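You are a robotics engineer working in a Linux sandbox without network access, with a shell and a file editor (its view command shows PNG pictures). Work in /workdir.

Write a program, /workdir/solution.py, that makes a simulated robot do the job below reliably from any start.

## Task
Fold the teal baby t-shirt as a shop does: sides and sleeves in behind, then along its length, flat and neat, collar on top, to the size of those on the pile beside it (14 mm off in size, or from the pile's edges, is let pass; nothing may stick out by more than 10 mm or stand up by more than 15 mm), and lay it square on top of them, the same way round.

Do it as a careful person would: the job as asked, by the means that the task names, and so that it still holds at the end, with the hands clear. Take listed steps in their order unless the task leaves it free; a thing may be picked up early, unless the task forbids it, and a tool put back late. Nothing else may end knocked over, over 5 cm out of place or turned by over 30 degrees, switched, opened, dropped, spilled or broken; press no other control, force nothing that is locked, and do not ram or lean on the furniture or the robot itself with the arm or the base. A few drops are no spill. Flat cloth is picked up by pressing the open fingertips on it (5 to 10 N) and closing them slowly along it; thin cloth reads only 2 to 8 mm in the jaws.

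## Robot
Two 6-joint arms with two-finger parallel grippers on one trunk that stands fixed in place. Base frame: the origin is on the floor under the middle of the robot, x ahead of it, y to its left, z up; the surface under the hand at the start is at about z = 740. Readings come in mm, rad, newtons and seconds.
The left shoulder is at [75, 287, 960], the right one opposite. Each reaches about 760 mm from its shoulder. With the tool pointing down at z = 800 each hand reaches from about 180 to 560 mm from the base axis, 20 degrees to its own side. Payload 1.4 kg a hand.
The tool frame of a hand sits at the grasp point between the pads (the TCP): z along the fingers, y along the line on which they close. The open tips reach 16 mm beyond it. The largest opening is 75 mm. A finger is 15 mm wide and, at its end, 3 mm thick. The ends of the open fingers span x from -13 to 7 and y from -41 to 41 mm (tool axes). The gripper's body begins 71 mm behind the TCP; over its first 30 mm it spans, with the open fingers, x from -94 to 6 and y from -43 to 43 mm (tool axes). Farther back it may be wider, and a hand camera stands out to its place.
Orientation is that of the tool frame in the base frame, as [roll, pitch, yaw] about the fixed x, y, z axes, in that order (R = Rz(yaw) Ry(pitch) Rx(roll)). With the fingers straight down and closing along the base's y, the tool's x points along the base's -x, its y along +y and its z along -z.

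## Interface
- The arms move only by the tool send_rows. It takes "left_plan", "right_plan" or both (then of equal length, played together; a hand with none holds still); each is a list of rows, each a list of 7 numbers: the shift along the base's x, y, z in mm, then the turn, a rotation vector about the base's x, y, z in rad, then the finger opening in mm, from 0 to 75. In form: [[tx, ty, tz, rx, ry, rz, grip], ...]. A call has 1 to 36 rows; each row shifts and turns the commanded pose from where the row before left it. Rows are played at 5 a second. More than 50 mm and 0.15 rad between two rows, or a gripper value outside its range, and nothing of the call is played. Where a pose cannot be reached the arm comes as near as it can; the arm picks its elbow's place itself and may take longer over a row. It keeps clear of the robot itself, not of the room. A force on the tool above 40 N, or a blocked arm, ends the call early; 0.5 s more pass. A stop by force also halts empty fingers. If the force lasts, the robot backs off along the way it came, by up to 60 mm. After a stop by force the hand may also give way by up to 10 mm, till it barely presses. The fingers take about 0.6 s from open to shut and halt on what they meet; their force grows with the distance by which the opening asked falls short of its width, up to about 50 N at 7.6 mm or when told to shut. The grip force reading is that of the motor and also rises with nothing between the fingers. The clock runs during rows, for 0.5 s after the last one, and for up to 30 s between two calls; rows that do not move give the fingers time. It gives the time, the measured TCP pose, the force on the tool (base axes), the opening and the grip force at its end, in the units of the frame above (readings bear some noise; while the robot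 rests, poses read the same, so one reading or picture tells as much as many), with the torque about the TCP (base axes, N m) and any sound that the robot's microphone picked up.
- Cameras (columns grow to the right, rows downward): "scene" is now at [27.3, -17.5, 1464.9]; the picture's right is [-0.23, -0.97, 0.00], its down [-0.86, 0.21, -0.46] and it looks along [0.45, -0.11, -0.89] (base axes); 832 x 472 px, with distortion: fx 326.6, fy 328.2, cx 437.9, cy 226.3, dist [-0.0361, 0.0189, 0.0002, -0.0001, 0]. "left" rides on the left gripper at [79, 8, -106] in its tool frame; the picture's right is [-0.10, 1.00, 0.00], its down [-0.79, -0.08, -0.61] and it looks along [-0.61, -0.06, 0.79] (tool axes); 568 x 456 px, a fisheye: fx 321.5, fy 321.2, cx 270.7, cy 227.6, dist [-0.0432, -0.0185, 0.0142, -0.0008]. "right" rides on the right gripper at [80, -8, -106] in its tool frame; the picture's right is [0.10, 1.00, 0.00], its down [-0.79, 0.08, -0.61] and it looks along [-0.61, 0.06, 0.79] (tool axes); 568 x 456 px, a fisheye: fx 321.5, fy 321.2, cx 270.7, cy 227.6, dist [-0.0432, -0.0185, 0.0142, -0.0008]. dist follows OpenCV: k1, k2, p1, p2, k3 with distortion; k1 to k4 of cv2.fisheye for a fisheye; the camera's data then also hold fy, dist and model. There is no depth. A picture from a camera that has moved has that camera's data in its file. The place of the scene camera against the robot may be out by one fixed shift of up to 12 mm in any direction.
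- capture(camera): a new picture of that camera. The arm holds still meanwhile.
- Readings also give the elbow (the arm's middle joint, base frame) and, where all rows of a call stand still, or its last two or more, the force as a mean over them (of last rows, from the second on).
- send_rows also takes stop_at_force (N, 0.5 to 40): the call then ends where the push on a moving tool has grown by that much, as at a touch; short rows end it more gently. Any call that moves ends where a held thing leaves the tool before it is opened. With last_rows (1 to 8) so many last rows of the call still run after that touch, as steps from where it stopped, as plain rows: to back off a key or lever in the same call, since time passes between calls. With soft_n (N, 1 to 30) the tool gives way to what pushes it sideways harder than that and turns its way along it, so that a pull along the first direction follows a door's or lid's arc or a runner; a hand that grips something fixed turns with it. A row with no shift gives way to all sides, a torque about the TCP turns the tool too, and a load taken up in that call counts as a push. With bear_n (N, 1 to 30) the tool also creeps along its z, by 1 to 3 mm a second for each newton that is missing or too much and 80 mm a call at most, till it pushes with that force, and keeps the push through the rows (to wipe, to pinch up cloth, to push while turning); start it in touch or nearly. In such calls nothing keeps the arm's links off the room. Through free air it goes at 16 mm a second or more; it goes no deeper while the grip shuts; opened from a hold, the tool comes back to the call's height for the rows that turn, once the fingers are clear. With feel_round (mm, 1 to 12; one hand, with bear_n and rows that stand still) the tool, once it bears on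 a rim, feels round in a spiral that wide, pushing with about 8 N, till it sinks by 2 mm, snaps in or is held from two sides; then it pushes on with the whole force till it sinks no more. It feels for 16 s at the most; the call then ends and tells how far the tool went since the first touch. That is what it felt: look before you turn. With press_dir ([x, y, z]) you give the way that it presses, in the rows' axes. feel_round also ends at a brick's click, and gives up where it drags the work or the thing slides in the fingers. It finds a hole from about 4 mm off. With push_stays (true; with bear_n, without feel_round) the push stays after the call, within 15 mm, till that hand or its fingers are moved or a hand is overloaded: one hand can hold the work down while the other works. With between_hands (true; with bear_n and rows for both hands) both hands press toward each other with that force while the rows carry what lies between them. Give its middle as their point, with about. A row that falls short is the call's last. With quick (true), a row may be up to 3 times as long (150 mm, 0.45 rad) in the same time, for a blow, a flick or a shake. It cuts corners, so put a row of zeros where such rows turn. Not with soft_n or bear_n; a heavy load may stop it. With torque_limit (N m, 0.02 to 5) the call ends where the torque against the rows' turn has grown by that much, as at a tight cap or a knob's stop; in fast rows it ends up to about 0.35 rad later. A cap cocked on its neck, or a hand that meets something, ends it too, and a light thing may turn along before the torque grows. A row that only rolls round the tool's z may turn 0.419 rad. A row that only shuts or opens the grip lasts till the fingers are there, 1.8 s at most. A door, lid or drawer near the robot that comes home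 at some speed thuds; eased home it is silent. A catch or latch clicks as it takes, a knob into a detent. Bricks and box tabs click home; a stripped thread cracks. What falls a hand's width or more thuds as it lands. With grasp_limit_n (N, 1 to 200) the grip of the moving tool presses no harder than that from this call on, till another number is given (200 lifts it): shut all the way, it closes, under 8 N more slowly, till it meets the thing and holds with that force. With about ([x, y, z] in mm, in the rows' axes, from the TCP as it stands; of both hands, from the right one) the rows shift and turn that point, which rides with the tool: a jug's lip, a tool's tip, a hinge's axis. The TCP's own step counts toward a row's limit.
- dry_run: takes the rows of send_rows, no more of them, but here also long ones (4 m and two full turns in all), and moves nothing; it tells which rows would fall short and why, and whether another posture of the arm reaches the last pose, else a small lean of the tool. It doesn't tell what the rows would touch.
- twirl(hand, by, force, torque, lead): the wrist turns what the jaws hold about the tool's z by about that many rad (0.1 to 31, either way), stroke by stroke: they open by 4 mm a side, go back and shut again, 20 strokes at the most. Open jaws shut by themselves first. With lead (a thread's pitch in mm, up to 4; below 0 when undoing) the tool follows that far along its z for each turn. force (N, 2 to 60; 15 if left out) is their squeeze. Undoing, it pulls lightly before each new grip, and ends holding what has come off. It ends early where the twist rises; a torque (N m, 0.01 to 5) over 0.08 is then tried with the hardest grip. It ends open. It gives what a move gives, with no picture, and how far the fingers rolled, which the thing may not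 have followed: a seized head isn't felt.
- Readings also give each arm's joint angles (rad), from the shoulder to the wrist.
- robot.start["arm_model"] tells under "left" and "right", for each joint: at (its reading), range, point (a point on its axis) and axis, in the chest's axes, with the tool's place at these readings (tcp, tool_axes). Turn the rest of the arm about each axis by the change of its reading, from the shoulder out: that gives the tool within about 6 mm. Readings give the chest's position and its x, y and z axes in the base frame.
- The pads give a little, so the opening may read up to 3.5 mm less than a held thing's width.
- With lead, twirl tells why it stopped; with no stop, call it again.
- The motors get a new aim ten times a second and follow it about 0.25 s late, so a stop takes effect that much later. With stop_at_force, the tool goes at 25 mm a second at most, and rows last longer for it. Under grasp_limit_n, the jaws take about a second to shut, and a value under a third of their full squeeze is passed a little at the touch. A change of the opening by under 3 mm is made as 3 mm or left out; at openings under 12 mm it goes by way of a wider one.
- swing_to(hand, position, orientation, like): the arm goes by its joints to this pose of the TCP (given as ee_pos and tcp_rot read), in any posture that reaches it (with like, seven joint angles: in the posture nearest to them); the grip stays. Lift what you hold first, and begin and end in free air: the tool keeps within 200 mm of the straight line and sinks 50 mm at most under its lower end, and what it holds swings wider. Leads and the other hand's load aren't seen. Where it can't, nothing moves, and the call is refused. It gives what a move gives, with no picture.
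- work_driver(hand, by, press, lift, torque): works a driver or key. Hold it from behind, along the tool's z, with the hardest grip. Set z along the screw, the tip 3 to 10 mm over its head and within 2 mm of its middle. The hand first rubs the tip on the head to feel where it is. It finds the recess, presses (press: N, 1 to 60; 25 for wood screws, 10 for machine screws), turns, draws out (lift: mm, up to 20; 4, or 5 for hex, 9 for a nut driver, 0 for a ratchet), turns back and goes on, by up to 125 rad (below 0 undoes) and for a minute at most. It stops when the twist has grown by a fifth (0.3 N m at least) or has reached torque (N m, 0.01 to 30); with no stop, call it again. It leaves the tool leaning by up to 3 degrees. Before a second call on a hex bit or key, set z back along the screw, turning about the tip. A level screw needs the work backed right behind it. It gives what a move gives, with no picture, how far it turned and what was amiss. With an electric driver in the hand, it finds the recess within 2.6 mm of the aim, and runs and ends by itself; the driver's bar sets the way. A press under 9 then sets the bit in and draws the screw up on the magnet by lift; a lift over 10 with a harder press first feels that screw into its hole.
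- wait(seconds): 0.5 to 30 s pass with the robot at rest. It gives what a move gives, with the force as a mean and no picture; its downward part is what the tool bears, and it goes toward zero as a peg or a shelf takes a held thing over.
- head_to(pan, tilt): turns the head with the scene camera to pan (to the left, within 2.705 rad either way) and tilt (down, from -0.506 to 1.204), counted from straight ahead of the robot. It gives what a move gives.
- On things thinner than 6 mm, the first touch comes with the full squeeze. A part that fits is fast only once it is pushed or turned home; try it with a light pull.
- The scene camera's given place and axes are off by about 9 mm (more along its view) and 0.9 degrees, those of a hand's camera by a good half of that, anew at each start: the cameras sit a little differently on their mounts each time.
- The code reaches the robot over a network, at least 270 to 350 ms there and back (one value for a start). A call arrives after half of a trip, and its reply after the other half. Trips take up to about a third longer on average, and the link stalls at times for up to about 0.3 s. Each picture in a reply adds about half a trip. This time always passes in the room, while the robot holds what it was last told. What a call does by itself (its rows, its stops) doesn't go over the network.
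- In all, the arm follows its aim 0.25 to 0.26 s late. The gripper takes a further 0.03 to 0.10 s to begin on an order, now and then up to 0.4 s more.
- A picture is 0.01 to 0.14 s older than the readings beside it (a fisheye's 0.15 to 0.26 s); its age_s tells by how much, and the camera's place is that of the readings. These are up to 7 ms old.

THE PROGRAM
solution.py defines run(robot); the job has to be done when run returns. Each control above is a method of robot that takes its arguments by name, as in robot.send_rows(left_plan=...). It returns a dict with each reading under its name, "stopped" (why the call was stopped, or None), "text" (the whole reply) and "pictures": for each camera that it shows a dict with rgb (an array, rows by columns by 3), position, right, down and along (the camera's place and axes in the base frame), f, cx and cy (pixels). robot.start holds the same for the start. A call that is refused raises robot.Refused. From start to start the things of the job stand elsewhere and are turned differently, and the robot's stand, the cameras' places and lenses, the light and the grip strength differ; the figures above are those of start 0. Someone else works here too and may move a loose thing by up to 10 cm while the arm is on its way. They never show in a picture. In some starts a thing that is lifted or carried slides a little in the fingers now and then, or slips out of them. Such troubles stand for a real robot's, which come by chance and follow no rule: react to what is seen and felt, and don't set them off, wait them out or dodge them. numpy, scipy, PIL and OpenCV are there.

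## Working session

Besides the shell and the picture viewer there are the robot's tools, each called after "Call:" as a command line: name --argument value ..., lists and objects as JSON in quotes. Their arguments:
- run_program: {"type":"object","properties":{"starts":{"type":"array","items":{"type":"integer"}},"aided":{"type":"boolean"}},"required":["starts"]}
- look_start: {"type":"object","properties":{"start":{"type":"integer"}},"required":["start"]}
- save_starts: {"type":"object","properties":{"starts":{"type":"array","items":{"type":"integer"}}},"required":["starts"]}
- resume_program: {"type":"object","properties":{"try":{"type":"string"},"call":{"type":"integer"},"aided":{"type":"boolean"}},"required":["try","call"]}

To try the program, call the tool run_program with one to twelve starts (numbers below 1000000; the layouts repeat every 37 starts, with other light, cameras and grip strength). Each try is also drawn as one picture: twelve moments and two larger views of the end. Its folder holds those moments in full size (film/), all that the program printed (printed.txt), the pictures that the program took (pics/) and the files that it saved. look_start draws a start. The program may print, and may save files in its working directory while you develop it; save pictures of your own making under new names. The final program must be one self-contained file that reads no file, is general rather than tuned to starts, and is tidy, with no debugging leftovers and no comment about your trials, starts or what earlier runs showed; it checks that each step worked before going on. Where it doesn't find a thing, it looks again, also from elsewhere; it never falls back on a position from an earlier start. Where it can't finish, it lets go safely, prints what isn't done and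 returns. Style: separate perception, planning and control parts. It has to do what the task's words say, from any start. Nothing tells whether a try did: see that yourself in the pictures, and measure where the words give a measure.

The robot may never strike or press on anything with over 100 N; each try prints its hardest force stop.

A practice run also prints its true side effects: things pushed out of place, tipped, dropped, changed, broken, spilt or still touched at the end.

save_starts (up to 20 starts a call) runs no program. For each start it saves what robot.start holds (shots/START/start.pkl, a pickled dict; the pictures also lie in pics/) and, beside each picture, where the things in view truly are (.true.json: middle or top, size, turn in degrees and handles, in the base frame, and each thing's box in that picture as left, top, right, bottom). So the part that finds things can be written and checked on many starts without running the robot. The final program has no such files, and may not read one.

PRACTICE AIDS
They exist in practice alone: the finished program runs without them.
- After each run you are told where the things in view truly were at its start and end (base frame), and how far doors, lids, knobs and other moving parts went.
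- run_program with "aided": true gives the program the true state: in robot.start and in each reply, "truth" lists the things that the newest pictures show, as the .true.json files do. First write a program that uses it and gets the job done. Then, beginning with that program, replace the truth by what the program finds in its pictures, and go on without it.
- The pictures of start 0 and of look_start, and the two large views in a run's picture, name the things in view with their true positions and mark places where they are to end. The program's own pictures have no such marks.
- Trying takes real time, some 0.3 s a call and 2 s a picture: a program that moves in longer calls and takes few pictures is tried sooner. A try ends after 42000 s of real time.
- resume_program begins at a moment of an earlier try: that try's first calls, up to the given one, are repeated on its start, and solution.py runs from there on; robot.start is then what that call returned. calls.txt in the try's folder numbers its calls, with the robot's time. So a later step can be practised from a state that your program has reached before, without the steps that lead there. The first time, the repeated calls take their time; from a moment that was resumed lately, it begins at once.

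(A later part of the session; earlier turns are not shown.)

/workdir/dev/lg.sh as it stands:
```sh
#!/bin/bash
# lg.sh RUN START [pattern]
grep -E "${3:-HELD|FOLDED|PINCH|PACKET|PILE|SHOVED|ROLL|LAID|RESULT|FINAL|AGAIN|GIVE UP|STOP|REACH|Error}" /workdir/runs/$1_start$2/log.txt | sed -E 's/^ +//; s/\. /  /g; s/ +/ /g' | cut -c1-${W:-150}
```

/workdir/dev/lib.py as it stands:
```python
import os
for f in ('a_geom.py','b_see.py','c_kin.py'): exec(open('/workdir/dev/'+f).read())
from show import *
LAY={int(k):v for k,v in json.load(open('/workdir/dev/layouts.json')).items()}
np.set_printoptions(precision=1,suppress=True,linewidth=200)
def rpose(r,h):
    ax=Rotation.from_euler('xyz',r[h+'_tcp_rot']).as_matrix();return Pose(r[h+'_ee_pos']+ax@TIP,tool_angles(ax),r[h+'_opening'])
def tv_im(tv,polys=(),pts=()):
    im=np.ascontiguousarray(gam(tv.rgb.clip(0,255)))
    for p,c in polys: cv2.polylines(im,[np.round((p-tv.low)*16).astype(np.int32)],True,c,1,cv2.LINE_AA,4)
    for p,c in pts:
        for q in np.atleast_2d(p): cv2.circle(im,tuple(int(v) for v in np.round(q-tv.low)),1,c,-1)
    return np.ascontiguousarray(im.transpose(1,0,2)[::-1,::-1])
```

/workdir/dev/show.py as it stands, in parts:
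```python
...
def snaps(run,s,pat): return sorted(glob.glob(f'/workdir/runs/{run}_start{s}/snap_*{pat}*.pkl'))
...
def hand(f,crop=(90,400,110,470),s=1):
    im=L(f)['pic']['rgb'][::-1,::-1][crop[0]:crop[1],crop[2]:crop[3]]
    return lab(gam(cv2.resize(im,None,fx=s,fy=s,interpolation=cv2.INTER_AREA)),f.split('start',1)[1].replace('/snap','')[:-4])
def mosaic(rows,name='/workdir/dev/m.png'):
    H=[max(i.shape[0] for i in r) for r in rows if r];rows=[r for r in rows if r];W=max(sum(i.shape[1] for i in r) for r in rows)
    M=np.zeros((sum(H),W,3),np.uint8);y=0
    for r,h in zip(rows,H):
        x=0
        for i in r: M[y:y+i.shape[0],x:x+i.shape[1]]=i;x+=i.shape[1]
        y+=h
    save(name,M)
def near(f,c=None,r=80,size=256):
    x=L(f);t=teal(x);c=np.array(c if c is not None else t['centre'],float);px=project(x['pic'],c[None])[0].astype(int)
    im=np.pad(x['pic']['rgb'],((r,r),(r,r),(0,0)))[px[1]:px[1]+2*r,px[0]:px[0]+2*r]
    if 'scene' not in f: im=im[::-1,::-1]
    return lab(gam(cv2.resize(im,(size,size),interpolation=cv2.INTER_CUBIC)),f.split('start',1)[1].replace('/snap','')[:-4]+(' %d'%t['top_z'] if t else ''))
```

```bash
cd /workdir/dev; W=200 ./lg.sh 029 26 "CALIB|room|unmoved|HELD|FOLDED|PINCH|PACKET|SLID|SHORT|LAID|FINAL|AGAIN|GIVE|STOP|REACH|SPARE|CARRY"; grep -n -B3 -A1 "STOP" ../runs/029_start26/log.txt | tail -22 | cut -c1-260
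```

```text
SPARE -15 rFurn 13/14 cal
CALIBRATED 15 94 [-0.2 -0.2 0.7 3.5 0.6 4 ] [ 0.6 -0.1 0.5 -0.1 1 0 ]
room (np.int64(681), np.int64(-201)) [261.7 34.8] 2.5
unmoved 100 475
PINCH left 0 1.9 yaw 21 lean 2 open 33.0 z -5.5
PINCH right 0 3.0 yaw 41 lean 10 open 37.0 z 2.5
HELD left wish [77 80.] excess [-11.5 2.2] [1.9, 2.6]
FOLDED left [71.8 81.5] max 83.0
SPARE -2 HH 16/18 locate
unmoved 100 430
PINCH right 0 1.9 yaw -28 lean 32 open 31.0 z -1.0
PINCH left 0 2.2 yaw -46 lean 3 open 39.0 z 0.2
HELD right wish [82.2 78.5] excess [11.3 -3.9] [1.9, 2.2]
FOLDED right [84.6 78.4] max 87.4
unmoved 100 430
PINCH left 0 5.5 yaw -86 lean 30 open 33.0 z 2.2
PINCH right 0 3.7 yaw 94 lean 30 open 33.0 z 2.0
PACKET [448.3 45 ] 3.1 [171.8 167.4]
PACKET [448.3 44.9] 3.1 [171.8 167.3]
PACKET [413 93.3] 176.8 [177 161.9]
PACKET [413.1 93.2] 176.6 [177 161.8]
unmoved 60 402
AGAIN the shirt has moved
PACKET [412.8 93.4] 176.9 [176.9 161.9]
unmoved 60 401
t218.4 w4287 n17 bear |l tip [340 164 751] err [-19 2.9 11 ] r[-1 1 1] F [1 0 1] op 51.1 |r tip [340 32 757] err [-16.7 -1.1 16.9] r[-1 -0 -0] F [-0 1 1] op 50.3 STOP stopped in row 4 (left hand): the
PINCH left 0 0.0 yaw -93 lean 28 open 51.0 z 1.0
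PINCH right 0 1.5 yaw 87 lean 28 open 50.0 z 5.2
t226.1 w5056 n18 bear |l tip [344 163 755] err [-17.4 2.2 14.6] r[ 0 -1 -0] F [-6 2 12] op 54.8 |r tip [343 32 758] err [-16.2 -0.9 18 ] r[-0 -0 -0] F [-2 -1 4] op 53.6 STOP stopped in row 6 (left han
PINCH left 1 0.0 yaw -93 lean 28 open 55.0 z 1.2
PINCH right 1 2.2 yaw 87 lean 28 open 54.0 z 4.9
t233.8 w5751 n19 bear |l tip [344 161 755] err [-19.9 0.5 15.5] r[-0 -0 0] F [-5 2 14] op 58.8 |r tip [345 33 760] err [-17.1 -0.4 19.6] r[-1 -1 -1] F [-0 -2 3] op 58.1 STOP stopped in row 6 (left han
t235.0 w5858 n5 bear |l tip [354 161 747] err [-9.6 0.1 7.3] r[ 0 -0 -0] F [ 2 -0 -0] op 3.0 |r tip [353 35 750] err [-9.1 1.4 10.3] r[ 0 -1 -0] F [1 2 1] op 8.9 STOP stopped in row 3 (right hand): th
PINCH left 2 3.0 yaw -93 lean 28 open 59.0 z 7.3
PINCH right 2 8.9 yaw 87 lean 28 open 58.0 z 10.3
PACKET [404.7 88.4] 10.2 [197.4 186.7]
PACKET [404.6 88.3] 10.2 [197.6 186.7]
SHORT 0
unmoved 100 524
PINCH left 0 5.2 yaw 14 lean 4 open 46.0 z -0.9
PINCH right 0 5.5 yaw -6 lean 9 open 56.0 z 7.9
LAID [-2.3 -8.2] -7.9 [181.1 220 ]
LAID [0.5 0.3] -1.4 [175.7 214.2]
LAID [-5.4 -0.3] -1.5 [182.1 221.2]
LAID [-6.4 -2 ] -1.2 [184.8 219.5]
FINAL [ -99.1 -110.9] [ 87.6 107.2] off 56.5
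GIVE UP it lies on the pile, but is 57 mm off the pile's size or edges
106-   TRUE hover [[430, 91, 750], 778, [340, 104, 742]] pile [371, 417, 14]
107-unmoved 60 401
108- t216.7 w4172 n5 |l tip [340 164 761] err [-1.3 2.6 -0.4] r[0 0 0] F [-1 -1 3] op 51.1 |r tip [339 32 765] err [-0.6 -1.9 3.3] r[-0 0 -0] F [-1 -1 3] op 50.3 
109: t218.4 w4287 n17 bear |l tip [340 164 751] err [-19  2.9 11 ] r[-1 1 1] F [1 0 1] op 51.1 |r tip [340 32 757] err [-16.7 -1.1 16.9] r[-1 -0 -0] F [-0 1 1] op 50.3 STOP stopped in row 4 (left hand): the force on the tool passed its limit at 131 N (the read
110- t220.0 w4457 n5 bear |l tip [360 162 741] err [1.5 0.9 1 ] r[ 1 -1 -0] F [-2 -1 4] op 0.0 |r tip [361 37 745] err [4.5 3.2 5.2] r[ 1 -1 -0] F [-3 -1 6] op 1.5 
--
112-PINCH right 0 1.5 yaw 87 lean 28 open 50.0 z 5.2
113- t222.5 w4753 n4 |l tip [345 162 780] err [1.8 0.7 4.7] r[ 1 -1 -1] F [ 1 1 -4] op 55.1 |r tip [343 35 775] err [ 1.8 0.6 -0.8] r[ 0 0 -0] F [ 1 2 -4] op 53.6 
114- t224.2 w4884 n5 |l tip [344 162 768] err [1 0.9 5.1] r[ 1 -1 -1] F [1 0 4] op 55.1 |r tip [342 34 763] err [ 0.6 -0.5 0.8] r[0 0 0] F [-0 -0 4] op 53.6 
115: t226.1 w5056 n18 bear |l tip [344 163 755] err [-17.4  2.2 14.6] r[ 0 -1 -0] F [-6 2 12] op 54.8 |r tip [343 32 758] err [-16.2 -0.9 18 ] r[-0 -0 -0] F [-2 -1 4] op 53.6 STOP stopped in row 6 (left hand): the force on the tool passed its limit at 48 N (th
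116- t227.8 w5247 n5 bear |l tip [364 160 741] err [ 2.3 -0.2 1.2] r[-0 -1 0] F [-1 -1 5] op 0.0 |r tip [363 37 745] err [4.2 3.6 4.9] r[ 1 -1 -0] F [-1 -2 6] op 2.2 
--
118-PINCH right 1 2.2 yaw 87 lean 28 open 54.0 z 4.9
119- t230.3 w5536 n4 |l tip [344 161 780] err [-0.6 -0.1 3.3] r[ 0 0 -0] F [ 1 1 -5] op 58.8 |r tip [344 34 776] err [ 1.4 -0.1 -0.9] r[-0 -1 -0] F [ 3 3 -3] op 58.1 
120- t231.9 w5611 n5 |l tip [344 161 767] err [-0.4 -0.8 3.4] r[ 0 0 -0] F [-1 0 3] op 58.8 |r tip [343 34 764] err [ 0.8 -0.4 0.4] r[-0 -0 -0] F [-1 -2 3] op 58.1 
121: t233.8 w5751 n19 bear |l tip [344 161 755] err [-19.9  0.5 15.5] r[-0 -0 0] F [-5 2 14] op 58.8 |r tip [345 33 760] err [-17.1 -0.4 19.6] r[-1 -1 -1] F [-0 -2 3] op 58.1 STOP stopped in row 6 (left hand): the force on the tool passed its limit at 78 N (th
122: t235.0 w5858 n5 bear |l tip [354 161 747] err [-9.6 0.1 7.3] r[ 0 -0 -0] F [ 2 -0 -0] op 3.0 |r tip [353 35 750] err [-9.1 1.4 10.3] r[ 0 -1 -0] F [1 2 1] op 8.9 STOP stopped in row 3 (right hand): the force on the tool passed its limit at 74 N (the readi
123-PINCH left 2 3.0 yaw -93 lean 28 open 59.0 z 7.3
```

View /workdir/runs/029_start26/film.png

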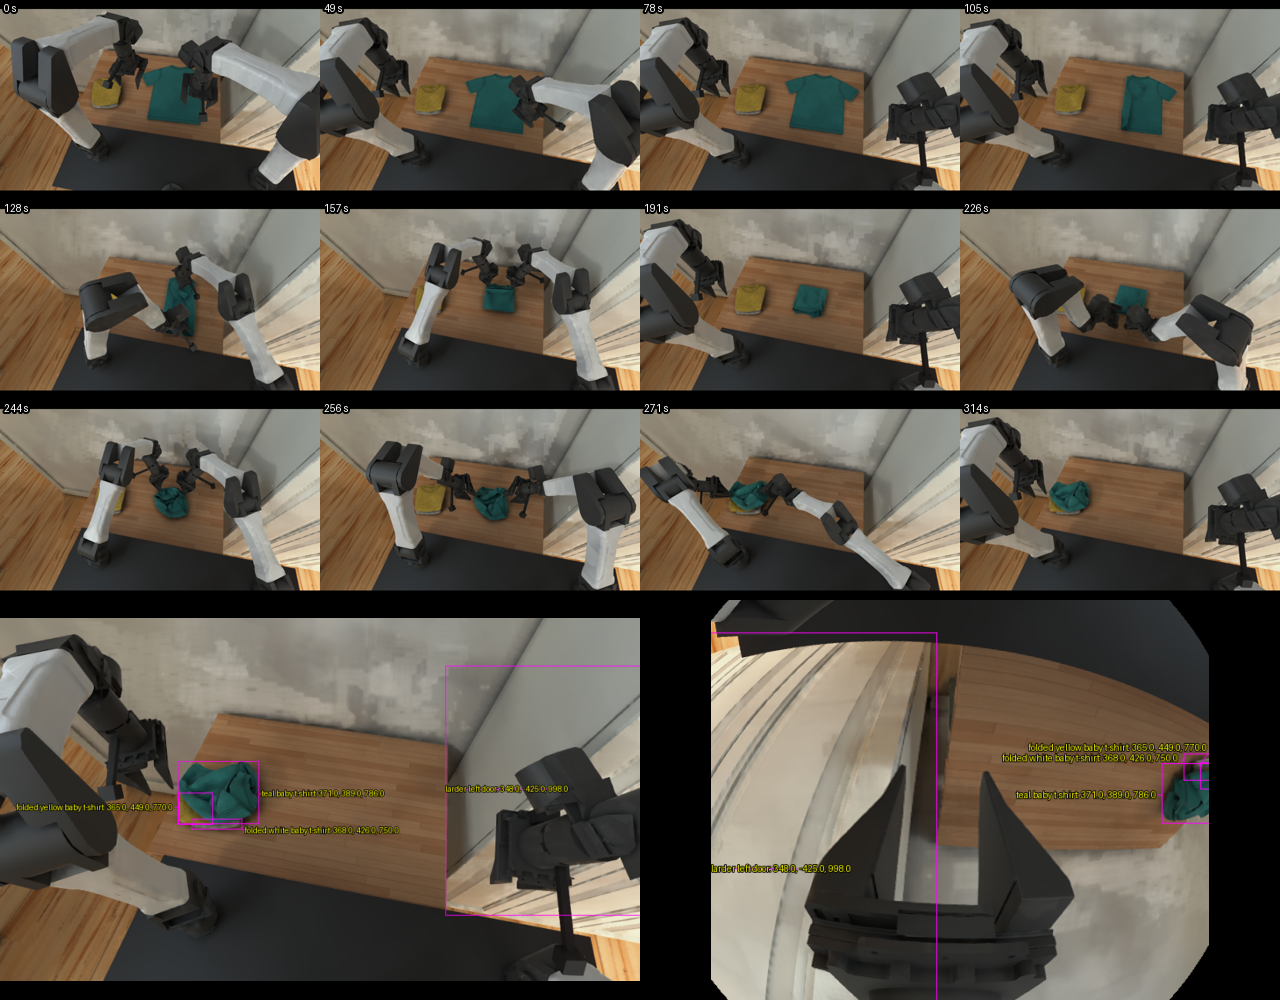

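```bash
cd /workdir/runs; for s in 0 9 11 14 16 26 33 35; do echo "== $s"; grep "STOP" 029_start$s/log.txt | sed -E 's/ w[0-9]+//; s/the force on the tool passed its limit at//; s/ r\[[^]]*\]//g; s/  +/ /g' | cut -c1-215; done; grep -m1 "131 N" 029_start26/log.txt | cut -c150-900
```

```text
== 0
 t131.6 n14 bear |l tip [265 33 742] err [-13.8 -0.6 0.8] F [-0 1 5] op 32.6 |r tip [264 -89 744] err [-13 2.3 2.3] F [-2 -3 8] op 31.7 STOP stopped in row 4 (right hand): 46 N (the readings are from after the stop)
== 9
 t152.9 n14 bear |l tip [230 56 743] err [-11.8 -3.1 1.2] F [-1 2 3] op 32.7 |r tip [233 -62 741] err [-14.8 0.1 -0.2] F [ 1 -0 2] op 31.9 STOP stopped in row 4 (right hand): 48 N (the readings are from after the st
== 11
 t157.2 n14 bear |l tip [222 38 741] err [-15.1 -1.9 -0 ] F [0 2 4] op 34.2 |r tip [216 -95 746] err [-14.7 -8.2 4 ] F [-2 -2 8] op 29.8 STOP stopped in row 4 (right hand): 48 N (the readings are from after the stop
 t201.5 n15 bear |l tip [235 48 741] err [-17 4 -0.3] F [-2 7 14] op 37.4 STOP stopped in row 4 (left hand): 47 N (the readings are from after the stop); the commanded pose is now the measured one
== 14
 t180.7 n17 bear |l tip [329 88 756] err [-17.6 -0.9 16 ] F [ 1 -2 -4] op 49.6 |r tip [356 -41 761] err [-17.4 -7.2 20.7] F [-6 -4 12] op 49.6 STOP stopped in row 3 (right hand): 49 N (the readings are from after th
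 t189.3 n18 bear |l tip [338 87 749] err [-10.9 -2.3 9.3] F [ 2 -1 -4] op 21.5 |r tip [364 -34 754] err [-11.3 -1.1 14.1] F [-6 -2 13] op 27.2 STOP stopped in row 12 (right hand): 66 N (the readings are from after t
 t190.5 n5 bear |l tip [342 88 746] err [-6.7 -1 6.2] F [ 2 -2 -1] op 2.7 |r tip [366 -35 749] err [-9.9 -1.9 9.3] F [1 2 0] op 0.0 STOP stopped in row 2 (right hand): 52 N (the readings are from after the stop); th
 t195.8 n19 bear |l tip [331 88 757] err [-21 -1.7 17.2] F [ 1 1 -3] op 57.8 |r tip [360 -37 763] err [-17.9 -4.2 23 ] F [-4 -4 12] op 58.0 STOP stopped in row 3 (right hand): 49 N (the readings are from after the s
 t196.9 n5 bear |l tip [336 87 753] err [-16 -3.2 13.5] F [ 2 -2 -0] op 2.5 |r tip [364 -36 758] err [-14.5 -3.5 18.2] F [ 1 1 -2] op 38.4 STOP stopped in row 2 (right hand): 75 N (the readings are from after the st
 t215.2 n17 bear |l tip [325 85 757] err [-16.9 -0.7 17.4] F [ 2 -1 -3] op 49.6 |r tip [369 -42 760] err [-17.9 -6.4 20.1] F [-5 -5 10] op 50.2 STOP stopped in row 3 (right hand): 54 N (the readings are from after t
 t223.5 n18 bear |l tip [330 84 754] err [-13.8 -2.5 14.2] F [ 2 -1 -3] op 31.9 |r tip [376 -38 757] err [-13.7 -3.4 16.5] F [-4 -4 9] op 37.0 STOP stopped in row 10 (right hand): 73 N (the readings are from after t
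 t224.6 n5 bear |l tip [335 84 752] err [-9.4 -2.4 11.6] F [ 2 -3 -4] op 1.5 |r tip [381 -36 754] err [-8.8 -1.4 14.4] F [1 2 0] op 4.6 STOP stopped in row 2 (right hand): 66 N (the readings are from after the stop)
== 16
 t130.4 n14 bear |l tip [268 134 739] err [-13.7 -3.3 -2.2] F [-1 4 15] op 31.6 |r tip [288 10 741] err [-14.5 -2.5 -0.7] F [-1 -1 5] op 31.9 STOP stopped in row 5 (left hand): 42 N (the readings are from after the 
 t138.0 n14 bear |l tip [269 134 739] err [-15.8 -3.1 -2.1] F [-1 5 16] op 36.3 |r tip [290 10 741] err [-15.2 -3.1 -0.9] F [ 1 -2 5] op 35.6 STOP stopped in row 5 (left hand): 42 N (the readings are from after the 
== 26
 t218.4 n17 bear |l tip [340 164 751] err [-19 2.9 11 ] F [1 0 1] op 51.1 |r tip [340 32 757] err [-16.7 -1.1 16.9] F [-0 1 1] op 50.3 STOP stopped in row 4 (left hand): 131 N (the readings are from after the stop);
 t226.1 n18 bear |l tip [344 163 755] err [-17.4 2.2 14.6] F [-6 2 12] op 54.8 |r tip [343 32 758] err [-16.2 -0.9 18 ] F [-2 -1 4] op 53.6 STOP stopped in row 6 (left hand): 48 N (the readings are from after the st
 t233.8 n19 bear |l tip [344 161 755] err [-19.9 0.5 15.5] F [-5 2 14] op 58.8 |r tip [345 33 760] err [-17.1 -0.4 19.6] F [-0 -2 3] op 58.1 STOP stopped in row 6 (left hand): 78 N (the readings are from after the s
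 t235.0 n5 bear |l tip [354 161 747] err [-9.6 0.1 7.3] F [ 2 -0 -0] op 3.0 |r tip [353 35 750] err [-9.1 1.4 10.3] F [1 2 1] op 8.9 STOP stopped in row 3 (right hand): 74 N (the readings are from after the stop); t
== 33
 t137.0 n14 bear |l tip [266 -38 738] err [-11.9 2.1 -4 ] F [-1 1 3] op 31.8 |r tip [ 262 -163 744] err [-14.4 1.1 2.1] F [ 3 -2 1] op 32.5 STOP stopped in row 4 (right hand): 49 N (the readings are from after the s
== 35
 t149.6 n14 bear |l tip [228 15 743] err [-13.8 -1.2 1.4] F [-0 0 1] op 34.0 |r tip [ 223 -112 747] err [-14.3 -3.5 5.5] F [ 1 -1 3] op 31.7 STOP stopped in row 3 (right hand): 48 N (the readings are from after the 
 t157.1 n14 bear |r tip [ 223 -111 747] err [-16.6 -3.5 5.5] F [ 1 -2 3] op 35.7 STOP stopped in row 3 (right hand): 50 N (the readings are from after the stop); the commanded pose is now the measured one
 t163.9 n15 bear |r tip [ 225 -111 747] err [-16.6 -4.4 5.3] F [ 2 -4 4] op 39.7 STOP stopped in row 4 (right hand): 48 N (the readings are from after the stop); the commanded pose is now the measured one
0 1 1] op 50.3 STOP stopped in row 4 (left hand): the force on the tool passed its limit at 131 N (the readings are from after the stop); the commanded pose is now the measured one
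```

```bash
cd /workdir/dev; for s in 0 5 8 9 11 14 16 24 30 33 35; do echo "== $s"; W=200 ./lg.sh 029 $s "CALIB|HELD|FOLDED|PINCH|PACKET|AGAIN|CARRY|unmoved" | sed -E 's/ yaw.* z / z/; s/PINCH (.)[a-z]+/\1/; s/wish \[[^]]*\] excess//; s/CALIBRATED/CAL/; s/unmoved ([0-9]+) [0-9]+/u\1/; s/AGAIN the shirt has moved/MOVED/' | awk '/^PACKET/{k=substr($0,1,10); if(k==last)next; last=k} {printf "%s; ",$0}' | cut -c1-900; echo; done
```

```text
== 0
CAL 15 93 [-0 -0.2 0.9 -0.8 1.2 0.1] [ 0.1 -0.3 2.2 -1.9 -0.6 2.4]; u100; l 0 1.8 z-3.3; r 0 1.8 z1.6; HELD left  [ nan -1.1] [1.8, 1.8]; FOLDED left [80.9 79 ] max 81.8; u100; r 0 1.8 z-3.2; l 0 1.1 z2.6; HELD right  [11.7 1.8] [1.5, 0.9]; FOLDED right [76.8 81.7] max 83.2; u100; l 0 2.6 z2.1; r 0 3.3 z4.6; PACKET [456.7 -43.7] 0.4 [172.9 164.5]; PACKET [416 22.6] 186.6 [168.8 163.2]; u49; MOVED; u50; MOVED; u48; MOVED; 

== 5
CAL 15 96 [-0.9 -0.1 2 -0.2 -3.3 3.3] [ 0.4 0.6 0.7 -0.6 0.5 3.3]; u100; l 0 2.3 z-4.5; r 0 2.7 z2.1; HELD left  [ 2 -7.7] [2.3, 2.7]; FOLDED left [78 75.7] max 79.3; u100; r 0 2.7 z-2.7; l 0 2.3 z-1.2; HELD right  [9.7 nan] [2.7, 1.9]; FOLDED right [76.4 76.3] max 77.3; u100; l 0 2.7 z-0.9; r 0 3.0 z1.0; PACKET [447.5 101.3] -0.8 [170.6 160.2]; PACKET [419.9 89.6] 168.9 [178.3 154.9]; u59; MOVED; PACKET [420 89.5] 168.9 [178.5 154.9]; u59; MOVED; u59; MOVED; 

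== 8
CAL 15 95 [-0.4 -0.5 1.8 -2.1 -0.2 -2.7] [ 0.5 -0.1 0.1 -3.6 1.2 2.3]; u100; l 0 2.5 z-1.2; r 0 2.9 z0.2; HELD left  [ 2.7 -0.1] [2.1, 1.5]; FOLDED left [80.3 72.7] max 83.7; u100; r 0 1.7 z0.8; l 0 3.4 z1.6; HELD right  [2.1 nan] [1.5, 3.2]; FOLDED right [77.8 83.7] max 85.3; AGAIN a hand was stopped on its way; u100; l 0 4.0 z1.7; r 0 2.5 z2.9; PACKET [445 56.7] 2.7 [166.5 175.6]; PACKET [408.3 89.3] 188.7 [166.9 174.9]; u37; MOVED; u37; MOVED; u38; MOVED; 

== 9
CAL 15 96 [-0.6 0.3 1.1 -1.5 -1.7 -3.7] [ 0.8 0.5 0.4 -0.9 2.2 3.9]; u100; l 0 1.9 z-4.0; r 0 2.3 z0.1; HELD left  [ 1.7 -9.8] [1.5, 1.9]; FOLDED left [79.7 73.6] max 80.9; u100; r 0 2.3 z-1.6; l 0 2.3 z2.5; HELD right  [ 6.2 -4.3] [1.9, 2.3]; FOLDED right [76.2 82.8] max 84.8; u100; l 0 2.7 z2.7; r 0 1.9 z2.2; r 1 1.5 z1.2; r 2 1.5 z3.5; AGAIN the fingers get no hold of the cloth; u100; l 0 2.3 z3.0; r 0 1.5 z1.6; r 1 1.9 z0.3; PACKET [451.1 6.5] -0.0 [169.2 159.9]; PACKET [416.8 65.7] 182.8 [174.8 160.5]; u53; MOVED; u53; MOVED; u53; MOVED; 

== 11
CAL 15 96 [-0.7 0.3 0.5 -2.2 -1.8 -4 ] [ 0.4 0.1 0.9 -2.3 1.6 -1.6]; u100; l 0 1.9 z-3.7; r 0 2.5 z5.9; HELD left  [nan 1.8] [1.5, 2.5]; FOLDED left [76.2 80.9] max 85.1; u100; r 0 1.7 z2.6; l 0 2.3 z0.9; HELD right  [6.8 2.2] [1.5, 2.1]; FOLDED right [80.5 81.3] max 83.3; u100; l 0 1.1 z0.8; r 0 0.0 z6.2; l 1 1.7 z0.7; r 1 0.0 z6.0; l 2 3.0 z1.4; r 2 1.1 z6.0; AGAIN the fingers get no hold of the cloth; u100; l 0 1.5 z1.3; r 0 2.7 z4.4; l 1 1.9 z1.0; PACKET [451 -28.6] -4.4 [177.7 168.9]; PACKET [408.8 79.8] 176.1 [185.1 166.4]; u58; MOVED; u58; MOVED; u59; MOVED; 

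== 14
CAL 15 97 [-0.4 0.2 0.3 2 -0.7 -1.4] [ 0 0.6 2 1.5 0.1 -2.7]; u100; l 0 2.1 z-6.1; r 0 2.5 z0.8; HELD left  [ 0.6 -0.8] [2.1, 2.5]; FOLDED left [77.3 80.3] max 81.2; u100; r 0 2.7 z-4.4; l 0 2.5 z1.5; HELD right  [ nan -1.1] [2.5, 2.5]; FOLDED right [83.1 78.9] max 83.8; u100; l 0 2.9 z-0.8; r 0 2.9 z4.6; PACKET [449.7 -63.6] 8.5 [171.1 161.1]; PACKET [414 37.4] 189.9 [172 158.9]; u60; l 0 1.7 z2.2; r 0 1.3 z9.7; l 1 2.7 z6.2; r 1 0.0 z9.3; l 2 2.5 z13.5; r 2 38.4 z18.2; AGAIN the fingers get no hold of the cloth; u61; l 0 1.7 z0.5; r 0 3.4 z11.6; l 1 1.5 z11.6; r 1 4.6 z14.4; l 2 2.1 z-0.7; AGAIN the fingers get no hold of the cloth; u59; MOVED; 

== 16
CAL 15 99 [-1.1 -0.7 1.9 1.9 -1.6 0.2] [ 0.1 -0 0.5 2.4 -1.8 1.1]; u100; l 0 1.5 z-4.1; r 0 2.2 z2.5; HELD left  [0.2 3.3] [1.5, 2.2]; FOLDED left [77.4 82.5] max 83.4; u100; r 0 2.9 z-1.7; l 0 1.8 z-0.0; HELD right  [6.9 nan] [1.8, 1.7]; FOLDED right [80.6 73.7] max 81.3; u100; l 0 2.0 z0.1; r 0 2.0 z0.4; l 1 2.2 z-0.7; r 1 2.1 z-0.3; PACKET [446.7 117.7] 7.5 [170.4 167.6]; PACKET [412.5 87.7] 181.7 [172.1 166 ]; u54; MOVED; u55; MOVED; u54; MOVED; 

== 24
CAL 15 94 [-0.1 -0.2 0.2 -0.1 -0.1 0.5] [ 0.3 1.5 0.8 0.8 0.4 -0.6]; u100; l 0 2.6 z-0.6; r 0 2.2 z7.9; HELD left  [nan -1.] [2.6, 2.2]; FOLDED left [66.2 80.1] max 80.9; u100; r 0 3.5 z-0.8; l 0 1.9 z1.4; HELD right  [nan 0.9] [3.5, 1.6]; FOLDED right [95.5 79.3] max 98.8; u100; l 0 3.8 z1.9; r 0 2.9 z9.4; PACKET [451.1 99.4] 3.7 [172.5 180.6]; PACKET [406.7 91.3] 188.1 [177.3 180.3]; u55; MOVED; u56; MOVED; u56; MOVED; 

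== 30
CAL 15 92 [-0.6 -0.1 0.7 -2.5 -0.3 0.2] [ 0.5 0.1 -2.2 -4.6 2.3 -0 ]; u100; l 0 1.8 z-0.5; r 0 3.3 z1.7; HELD left  [ nan -7.2] [1.8, 3.1]; FOLDED left [75.8 74.3] max 77.3; u100; r 0 1.8 z-0.7; l 0 0.0 z4.7; l 1 2.2 z4.4; HELD right  [1.1 2.2] [1.8, 2.2]; FOLDED right [81 89.5] max 91.4; u100; l 0 4.0 z2.8; r 0 4.0 z-2.3; PACKET [457.1 32.9] 0.0 [177.2 165.8]; PACKET [422.3 89.3] 183.2 [169.8 165.3]; u53; MOVED; u52; MOVED; u51; MOVED; 

== 33
CAL 15 96 [-1.1 -0.3 -0.9 4.9 -1.9 -4 ] [ 0.3 0.2 1.1 -5.9 1.6 2.6]; u100; l 0 1.8 z-2.1; r 0 2.1 z2.4; HELD left  [ -2 -11.5] [1.8, 1.8]; FOLDED left [76.9 67.4] max 77.9; u100; r 0 1.8 z-1.5; l 0 2.1 z-0.2; HELD right  [ 3.3 -0.4] [1.8, 2.1]; FOLDED right [79.5 84.8] max 93.4; u100; l 0 2.4 z-2.7; r 0 2.1 z4.1; r 1 2.1 z3.8; PACKET [ 453.8 -120.8] -1.2 [163.5 163.3]; PACKET [387.7 -42.6] 173.8 [166.4 160.5]; u58; MOVED; u59; MOVED; u57; MOVED; 

== 35
CAL 15 95 [-0 0.9 0.4 -0.4 0 -2.6] [-0.1 -0.1 2 -0.3 -1 -0.8]; u100; l 0 1.7 z-4.2; r 0 3.4 z3.5; HELD left  [-1.6 -2.7] [1.7, 3.2]; FOLDED left [76.7 77.4] max 79.4; u100; r 0 1.7 z-1.3; l 0 2.7 z-0.4; HELD right  [ 3.3 -6.8] [1.7, 2.5]; FOLDED right [79.5 76.2] max 80.5; u100; l 0 2.5 z1.4; r 0 1.9 z7.4; r 1 1.7 z6.8; r 2 1.9 z7.1; PACKET [450.2 -54.5] -2.6 [171.4 158.2]; PACKET [405.9 -9.6] 181.3 [176.8 154 ]; u57; MOVED; u58; MOVED; u58; MOVED; 
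```

```bash
cd /workdir/runs; for r in 018 019 020 021 022 023 024 025 026 027; do echo -n "$r ($(ls -d ${r}_start* 2>/dev/null | wc -l)): "; grep -h "passed its limit" ${r}_start*/log.txt | sed -E 's/.* n([0-9]+) ?([a-z]*) .*row ([0-9]+) \((.)[a-z]+ hand\).*limit at ([0-9]+) N.*/\2\3\4:\5/' | tr '\n' ' '; echo; done; grep -B4 -A1 "131 N" 029_start26/log.txt | cut -c1-30 >/dev/null; sed -n '/^ *t12[5-9]/,/^ *t13[4-9]/p' 029_start0/log.txt | cut -c1-190; tail -n +60 029_start0/calls.txt | head -8 | cut -c1-200
```

```text
018 (1): 
019 (1): 
020 (12): 
021 (1): 
022 (1): 
023 (1): 
024 (1): 
025 (1): 
026 (1): 
027 (12): bear11r:40 bear12r:40 
 t127.7 w1831 n23 |l tip [266 34 769] err [-0.3 -0.7 0.8] r[ 0 -0 0] F [0 0 2] op 32.6 |r tip [263 -91 769] err [-0.8 -0.3 0.5] r[-0 -0 -0] F [-0 0 3] op 31.9 
   TRUE hover [[443, -35, 747], 766, [603, -39, 742]] pile [490, 307, -7]
unmoved 100 436
 t130.0 w1871 n5 |l tip [266 34 750] err [-0.2 -0.4 0.3] r[ 0 -0 0] F [1 0 2] op 32.6 |r tip [263 -91 750] err [-0.6 -0.2 0.1] r[-0 -0 -0] F [-1 -1 4] op 31.9 
 t131.6 w1950 n14 bear |l tip [265 33 742] err [-13.8 -0.6  0.8] r[-0 0 -0] F [-0 1 5] op 32.6 |r tip [264 -89 744] err [-13  2.3  2.3] r[ 1 0 -0] F [-2 -3 8] op 31.7 STOP stopped in row 4 (
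 t133.2 w2039 n5 bear |l tip [280 28 742] err [ 1.2 -5.4 0.6] r[-1 -0 -0] F [-4 2 11] op 2.6 |r tip [277 -85 745] err [0.5 6.5 3.1] r[ 2 -0 -0] F [-4 -2 9] op 3.3 
PINCH left 0 2.6 yaw -92 lean 30 open 32.0 z 2.1
PINCH right 0 3.3 yaw 88 lean 30 open 32.0 z 4.6
 t136.3 w2185 n7 |l tip [261 35 864] err [ 2.7 -1.1 0.3] r[-0 -1 -0] F [-0 0 -2] op 2.4 |r tip [258 -92 867] err [2.3 1 2.7] r[ 0 -1 -0] F [-1 -2 -2] op 3.3 
60 120.8 s send_rows
61 121.1 s capture
62 121.8 s capture
63 127.7 s send_rows
64 128.1 s capture
65 130.0 s send_rows
66 131.6 s send_rows
67 133.2 s send_rows
```

```bash
cd /workdir/dev; cat v.py t6.py show.py | head -90; ls ../runs/029_start26/ | grep snap | tail -32 | tr '\n' ' '; git -C /workdir status 2>/dev/null | head -1; grep -n "def touch" -A22 old4/e_ctl.py; grep -n "def pinch" -A22 old4/e_ctl.py
```

```text
from lib import *
import sys
ims=[]
for spec in sys.argv[2:]:
    run,s,pat=spec.split(':')
    for p in pat.split(','):
        for f in snaps(run,int(s),p): ims.append(near(f,r=55 if 'scene' in f or 'side' in f else 150,size=int(sys.argv[1])))
n=1400//int(sys.argv[1])
mosaic([ims[i:i+n] for i in range(0,len(ims),n)])
from lib import *
import sys
run=sys.argv[1];pat=sys.argv[2];k=int(sys.argv[3]);size=int(sys.argv[4]);ims=[]
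for s in sys.argv[5:]:
    f=snaps(run,int(s),pat)
    if len(f)>(k if k>=0 else -k-1): ims.append(near(f[k],r=62 if 'scene' in f[k] else 170,size=size))
n=1400//size
mosaic([ims[i:i+n] for i in range(0,len(ims),n)])
"""show.py RUN PATTERN [starts] : mosaics of snapshots"""
import sys,glob
from cam import *
def snaps(run,s,pat): return sorted(glob.glob(f'/workdir/runs/{run}_start{s}/snap_*{pat}*.pkl'))
def L(f): return pickle.load(open(f,'rb'))
def teal(x):
    for t in x.get('truth') or []:
        if 'teal' in t['name']: return t
def gam(im,g=.75): return (255*(im/255.)**g).astype(np.uint8)
def lab(im,t):
    im=np.ascontiguousarray(im);cv2.putText(im,t,(3,14),0,.5,(255,255,255),1,cv2.LINE_AA);return im
def top(f,w=300,h=420,res=1.2,c=None,z=745):
    x=L(f);c=c if c is not None else teal(x)['centre']
    return lab(gam(ortho(x['pic'],z,c[0]-h/2-10,c[0]+h/2-10,c[1]-w/2,c[1]+w/2,res)),f.split('start',1)[1].replace('/snap','')[:-10])
def hand(f,crop=(90,400,110,470),s=1):
    im=L(f)['pic']['rgb'][::-1,::-1][crop[0]:crop[1],crop[2]:crop[3]]
    return lab(gam(cv2.resize(im,None,fx=s,fy=s,interpolation=cv2.INTER_AREA)),f.split('start',1)[1].replace('/snap','')[:-4])
def mosaic(rows,name='/workdir/dev/m.png'):
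    H=[max(i.shape[0] for i in r) for r in rows if r];rows=[r for r in rows if r];W=max(sum(i.shape[1] for i in r) for r in rows)
    M=np.zeros((sum(H),W,3),np.uint8);y=0
    for r,h in zip(rows,H):
        x=0
        for i in r: M[y:y+i.shape[0],x:x+i.shape[1]]=i;x+=i.shape[1]
        y+=h
    save(name,M)
def near(f,c=None,r=80,size=256):
    x=L(f);t=teal(x);c=np.array(c if c is not None else t['centre'],float);px=project(x['pic'],c[None])[0].astype(int)
    im=np.pad(x['pic']['rgb'],((r,r),(r,r),(0,0)))[px[1]:px[1]+2*r,px[0]:px[0]+2*r]
    if 'scene' not in f: im=im[::-1,::-1]
    return lab(gam(cv2.resize(im,(size,size),interpolation=cv2.INTER_CUBIC)),f.split('start',1)[1].replace('/snap','')[:-4]+(' %d'%t['top_z'] if t else ''))
snap_34_hemheld_scene.pkl snap_35_packet_scene.pkl snap_36_pile_scene.pkl snap_37_packet_scene.pkl snap_38_packet_scene.pkl snap_39_pile_scene.pkl snap_40_packet_scene.pkl snap_41_hover_scene.pkl snap_42_pile_scene.pkl snap_43_packet_scene.pkl snap_44_hover_scene.pkl snap_45_shut_left.pkl snap_46_shut_right.pkl snap_47_shut_left.pkl snap_48_shut_right.pkl snap_49_shut_left.pkl snap_50_shut_right.pkl snap_51_hanging_scene.pkl snap_52_hanging_left.pkl snap_53_flipheld_scene.pkl snap_54_packet_scene.pkl snap_55_pile_scene.pkl snap_56_packet_scene.pkl snap_57_hover_scene.pkl snap_58_shut_left.pkl snap_59_shut_right.pkl snap_60_scooped_scene.pkl snap_61_laid_scene.pkl snap_62_laid_scene.pkl snap_63_laid_scene.pkl snap_64_laid_scene.pkl snap_65_side_right.pkl 84:    def touch(self, hand):
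85-        """Feels down for the surface and gives the height at which the hand reads it."""
86-        start = self.aim[hand]
87-        for _ in range(2):
88-            self.play({hand: line(self.aim[hand], start.moved(-29 * UP), 1.5)}, stop_at_force=12)
89-            if start.tip[2] - self.aim[hand].tip[2] > 3:
90-                break
91-        return self.pose(hand).tip[2]
92-
93-    def pinch(self, grabs):
94-        """Presses the open fingertips on the cloth and closes them along it."""
95-        paths = {}
96-        for h, grab in grabs.items():
97-            poses = [p.moved(self.bias[h]) for p in grab.closing()]
98-            paths[h] = poses[:1] * 4 + poses[1:] + [poses[-1].moved(0.3 * grab.inward)]
99-        if not self.bear(paths, grab.cloth.force):
100-            self.bear({h: [path[-1]] * 4 for h, path in paths.items()}, grab.cloth.force)
101-        for h, grab in grabs.items():
102-            self.bias[h][2] = self.pose(h).tip[2] - TABLE_Z - grab.cloth.thick
103-
104-    def carry(self, paths):
105-        """Moves held cloth. If a hold is lost before most of the way is done, the cloth is laid back."""
106-        if self.play({h: path[1:] + path[-1:] for h, path in paths.items()}):
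93:    def pinch(self, grabs):
94-        """Presses the open fingertips on the cloth and closes them along it."""
95-        paths = {}
96-        for h, grab in grabs.items():
97-            poses = [p.moved(self.bias[h]) for p in grab.closing()]
98-            paths[h] = poses[:1] * 4 + poses[1:] + [poses[-1].moved(0.3 * grab.inward)]
99-        if not self.bear(paths, grab.cloth.force):
100-            self.bear({h: [path[-1]] * 4 for h, path in paths.items()}, grab.cloth.force)
101-        for h, grab in grabs.items():
102-            self.bias[h][2] = self.pose(h).tip[2] - TABLE_Z - grab.cloth.thick
103-
104-    def carry(self, paths):
105-        """Moves held cloth. If a hold is lost before most of the way is done, the cloth is laid back."""
106-        if self.play({h: path[1:] + path[-1:] for h, path in paths.items()}):
107-            if all(self.opening(h) > 0.5 for h in paths):
108-                return
109-        hand, path = next(iter(paths.items()))
110-        done = int(np.argmin([np.linalg.norm(p.tip - self.aim[hand].tip) for p in path]))
111-        DBG.p('CARRY STOPPED', done, len(path))  # DEV
112-        if done > 0.7 * len(path):
113-            self.play({h: path[done:] for h, path in paths.items()})
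114-            return
115-        self.play({h: path[done::-1] for h, path in paths.items()})
```

```bash
cd /workdir/dev; cat > t.py <<'E'
from lib import *
S=[0,5,8,9,11,14,16,24,26,30,33,35]
rows=[]
for k in (0,2):
    ims=[near(snaps('029',s,'packet')[k],r=48,size=230) for s in S]
    rows+=[ims[:6],ims[6:]]
mosaic([rows[0],rows[2],rows[1],rows[3]])
E
python3 t.py
```

```text
(no output)
```

View /workdir/dev/m.png

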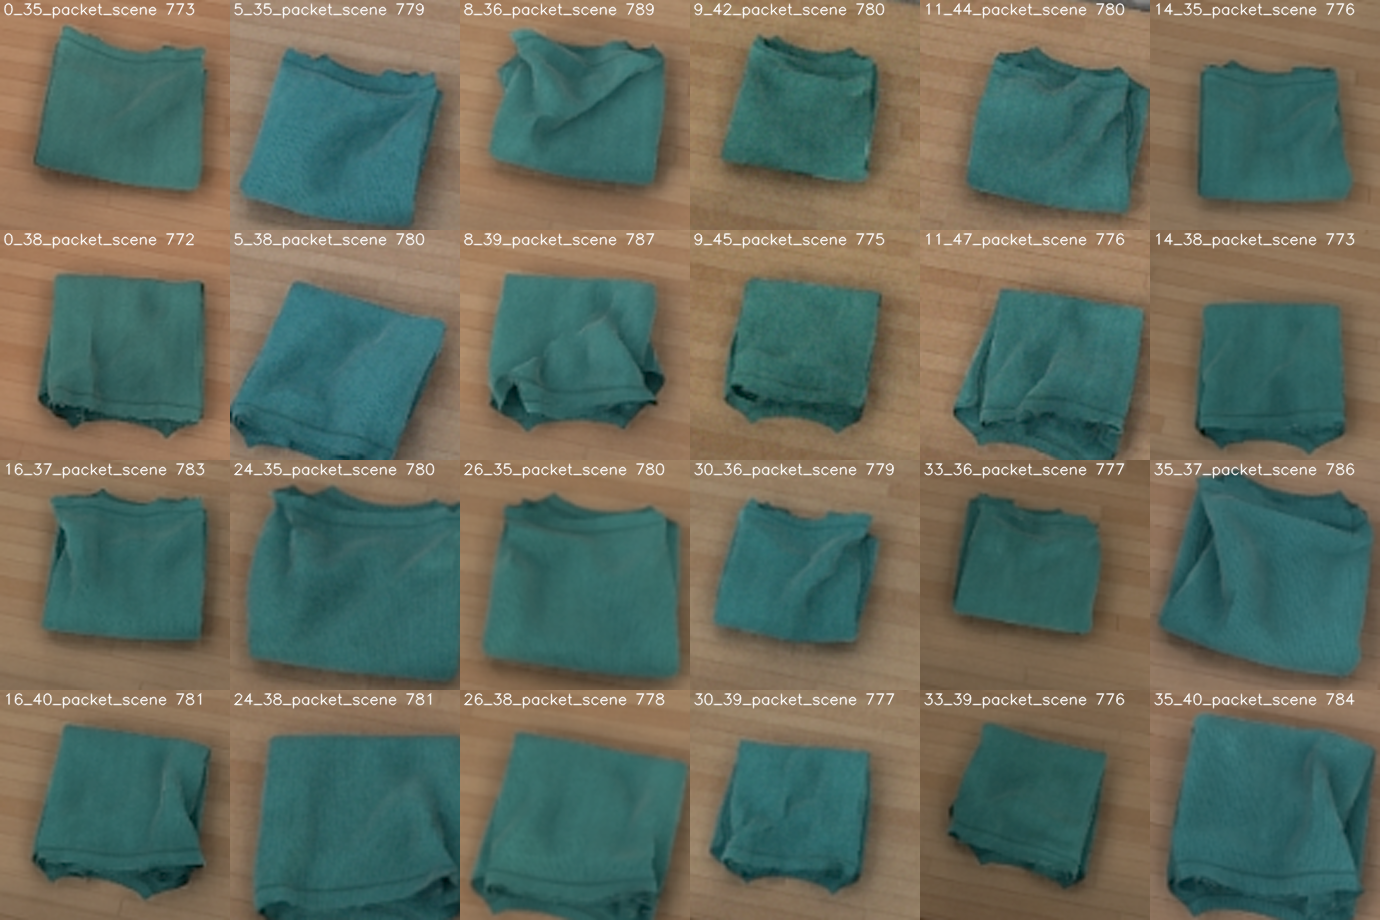

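```bash
cd /workdir/dev; cat > t.py <<'E'
from lib import *
a=[hand(f,s=.9) for f in snaps('029',26,'shut')[2:8]]
b=[hand(f,s=.9) for f in snaps('029',14,'shut')[2:6]]
c=[near(snaps('029',26,p)[0],r=70,size=279) for p in ('hanging_scene','flipheld')]
mosaic([a[:4],a[4:]+c,b])
E
python3 t.py
```

```text
(no output)
```

View /workdir/dev/m.png

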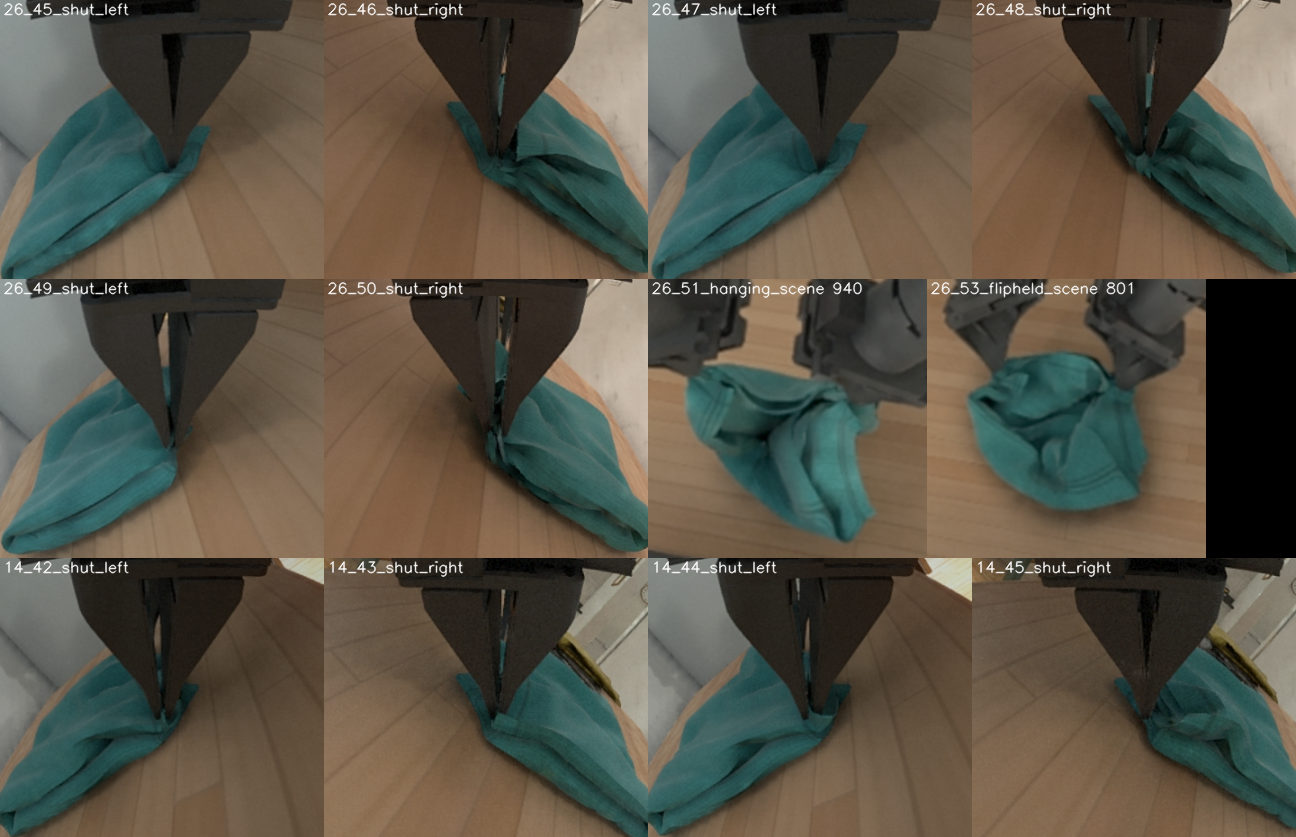

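```bash
cd /workdir/dev; ls ../runs/027_start*/ -d | sed 's/.*start//' | tr -d '/' | tr '\n' ' '; cat > t.py <<'E'
from lib import *
import glob
S=[int(d.split('start')[1]) for d in sorted(glob.glob('/workdir/runs/027_start*'))]
ims=[]
for s in S:
    f=snaps('027',s,'packet')
    if f: ims.append(near(f[0],r=52,size=230))
for r in ('021','022','023','024','025','026'):
    for d in glob.glob(f'/workdir/runs/{r}_start*'):
        f=sorted(glob.glob(d+'/snap_*packet*'))
        if f: ims.append(near(f[0],r=52,size=230))
mosaic([ims[i:i+6] for i in range(0,len(ims),6)])
E
python3 t.py; ls -d ../runs/02[1-6]*; grep -n "def fold_length" -A34 old4/j_job.py
```

```text
11 14 16 24 26 30 33 35 5 6 8 9 ../runs/021_start0
../runs/022_start0
../runs/023_start0
../runs/024_start0
../runs/025_start0
../runs/026_start0
178:    def fold_length(self):
179-        arms = self.arms
180-        patch = self.locate()
181-        shift = shift_into_reach(arms.room, self.frame)
182-        if np.linalg.norm(shift) > 18:
183-            overhang = arms.room.near - self.frame.origin[0] - shift[0]
184-            self.slide({"left": (max(75, overhang + 40), 0)}, shift)
185-            patch = self.locate()
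186-        frame = self.frame = match(STRIP, patch.rim(), self.frame, 20, 0.1).frame
187-        self.shape = frame.local(patch.outline)
188-        holds = {h: np.array([SHOULDER_HOLD, SIDE[h] * (np.nan_to_num(patch.crease(frame, h)[1], nan=CREASE[1]) - 26)])
189-                 for h in HANDS}
190-        paths = arms.plan(shoulder_stances(frame, holds, arms.bias))
191-        grabs = {h: Grab(frame.world(holds[h]), -SIDE[h] * frame.v, paths[h][0].angles, patch.outline, DOUBLE) for h in HANDS}
192-        self.take(grabs, self.shape)
193-        drawn = max(max(arms.room.near + 45, 278) - frame.origin[0], 15)
194-        arms.carry(arms.plan(shoulder_lifts(frame, arms.aim, drawn), 30))
195-        DBG.look(self, 'lifted', 'left'); DBG.look(self, 'lifted', 'right')  # DEV
196-        DBG.tag = 'drawn'  # DEV
197-        self.follow(4, lambda u, v: u < 130, Frame(frame.world([drawn, 0]), frame.angle), 50)
198-        arms.carry(arms.plan(shoulder_moves(self.frame, holds, arms.bias, arms.aim), 32, 20))
199-        DBG.look(self, 'laidover')  # DEV
200-        arms.release(grabs, 26, 22)
201-        self.frame = Frame(self.frame.origin, self.frame.angle - np.pi)
202-        self.find_packet()
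203-        if abs(self.size - PILE_SIZE).max() > 35:
204-            raise (Again if self.size[0] > 320 else Trouble)("the shirt has not come out at the size of the pile")
205-
206-    # Stacking
207-
208-    def find_packet(self, support=0.0):
209-        DBG.tag = 'packet'  # DEV
210-        self.frame, self.shape = self.eyes.packet(support, self.frame.angle)
211-        self.size = np.ptp(self.shape, axis=0)
212-        DBG.p('PACKET', self.frame.origin, self.frame.angle / DEG, self.size)  # DEV
```

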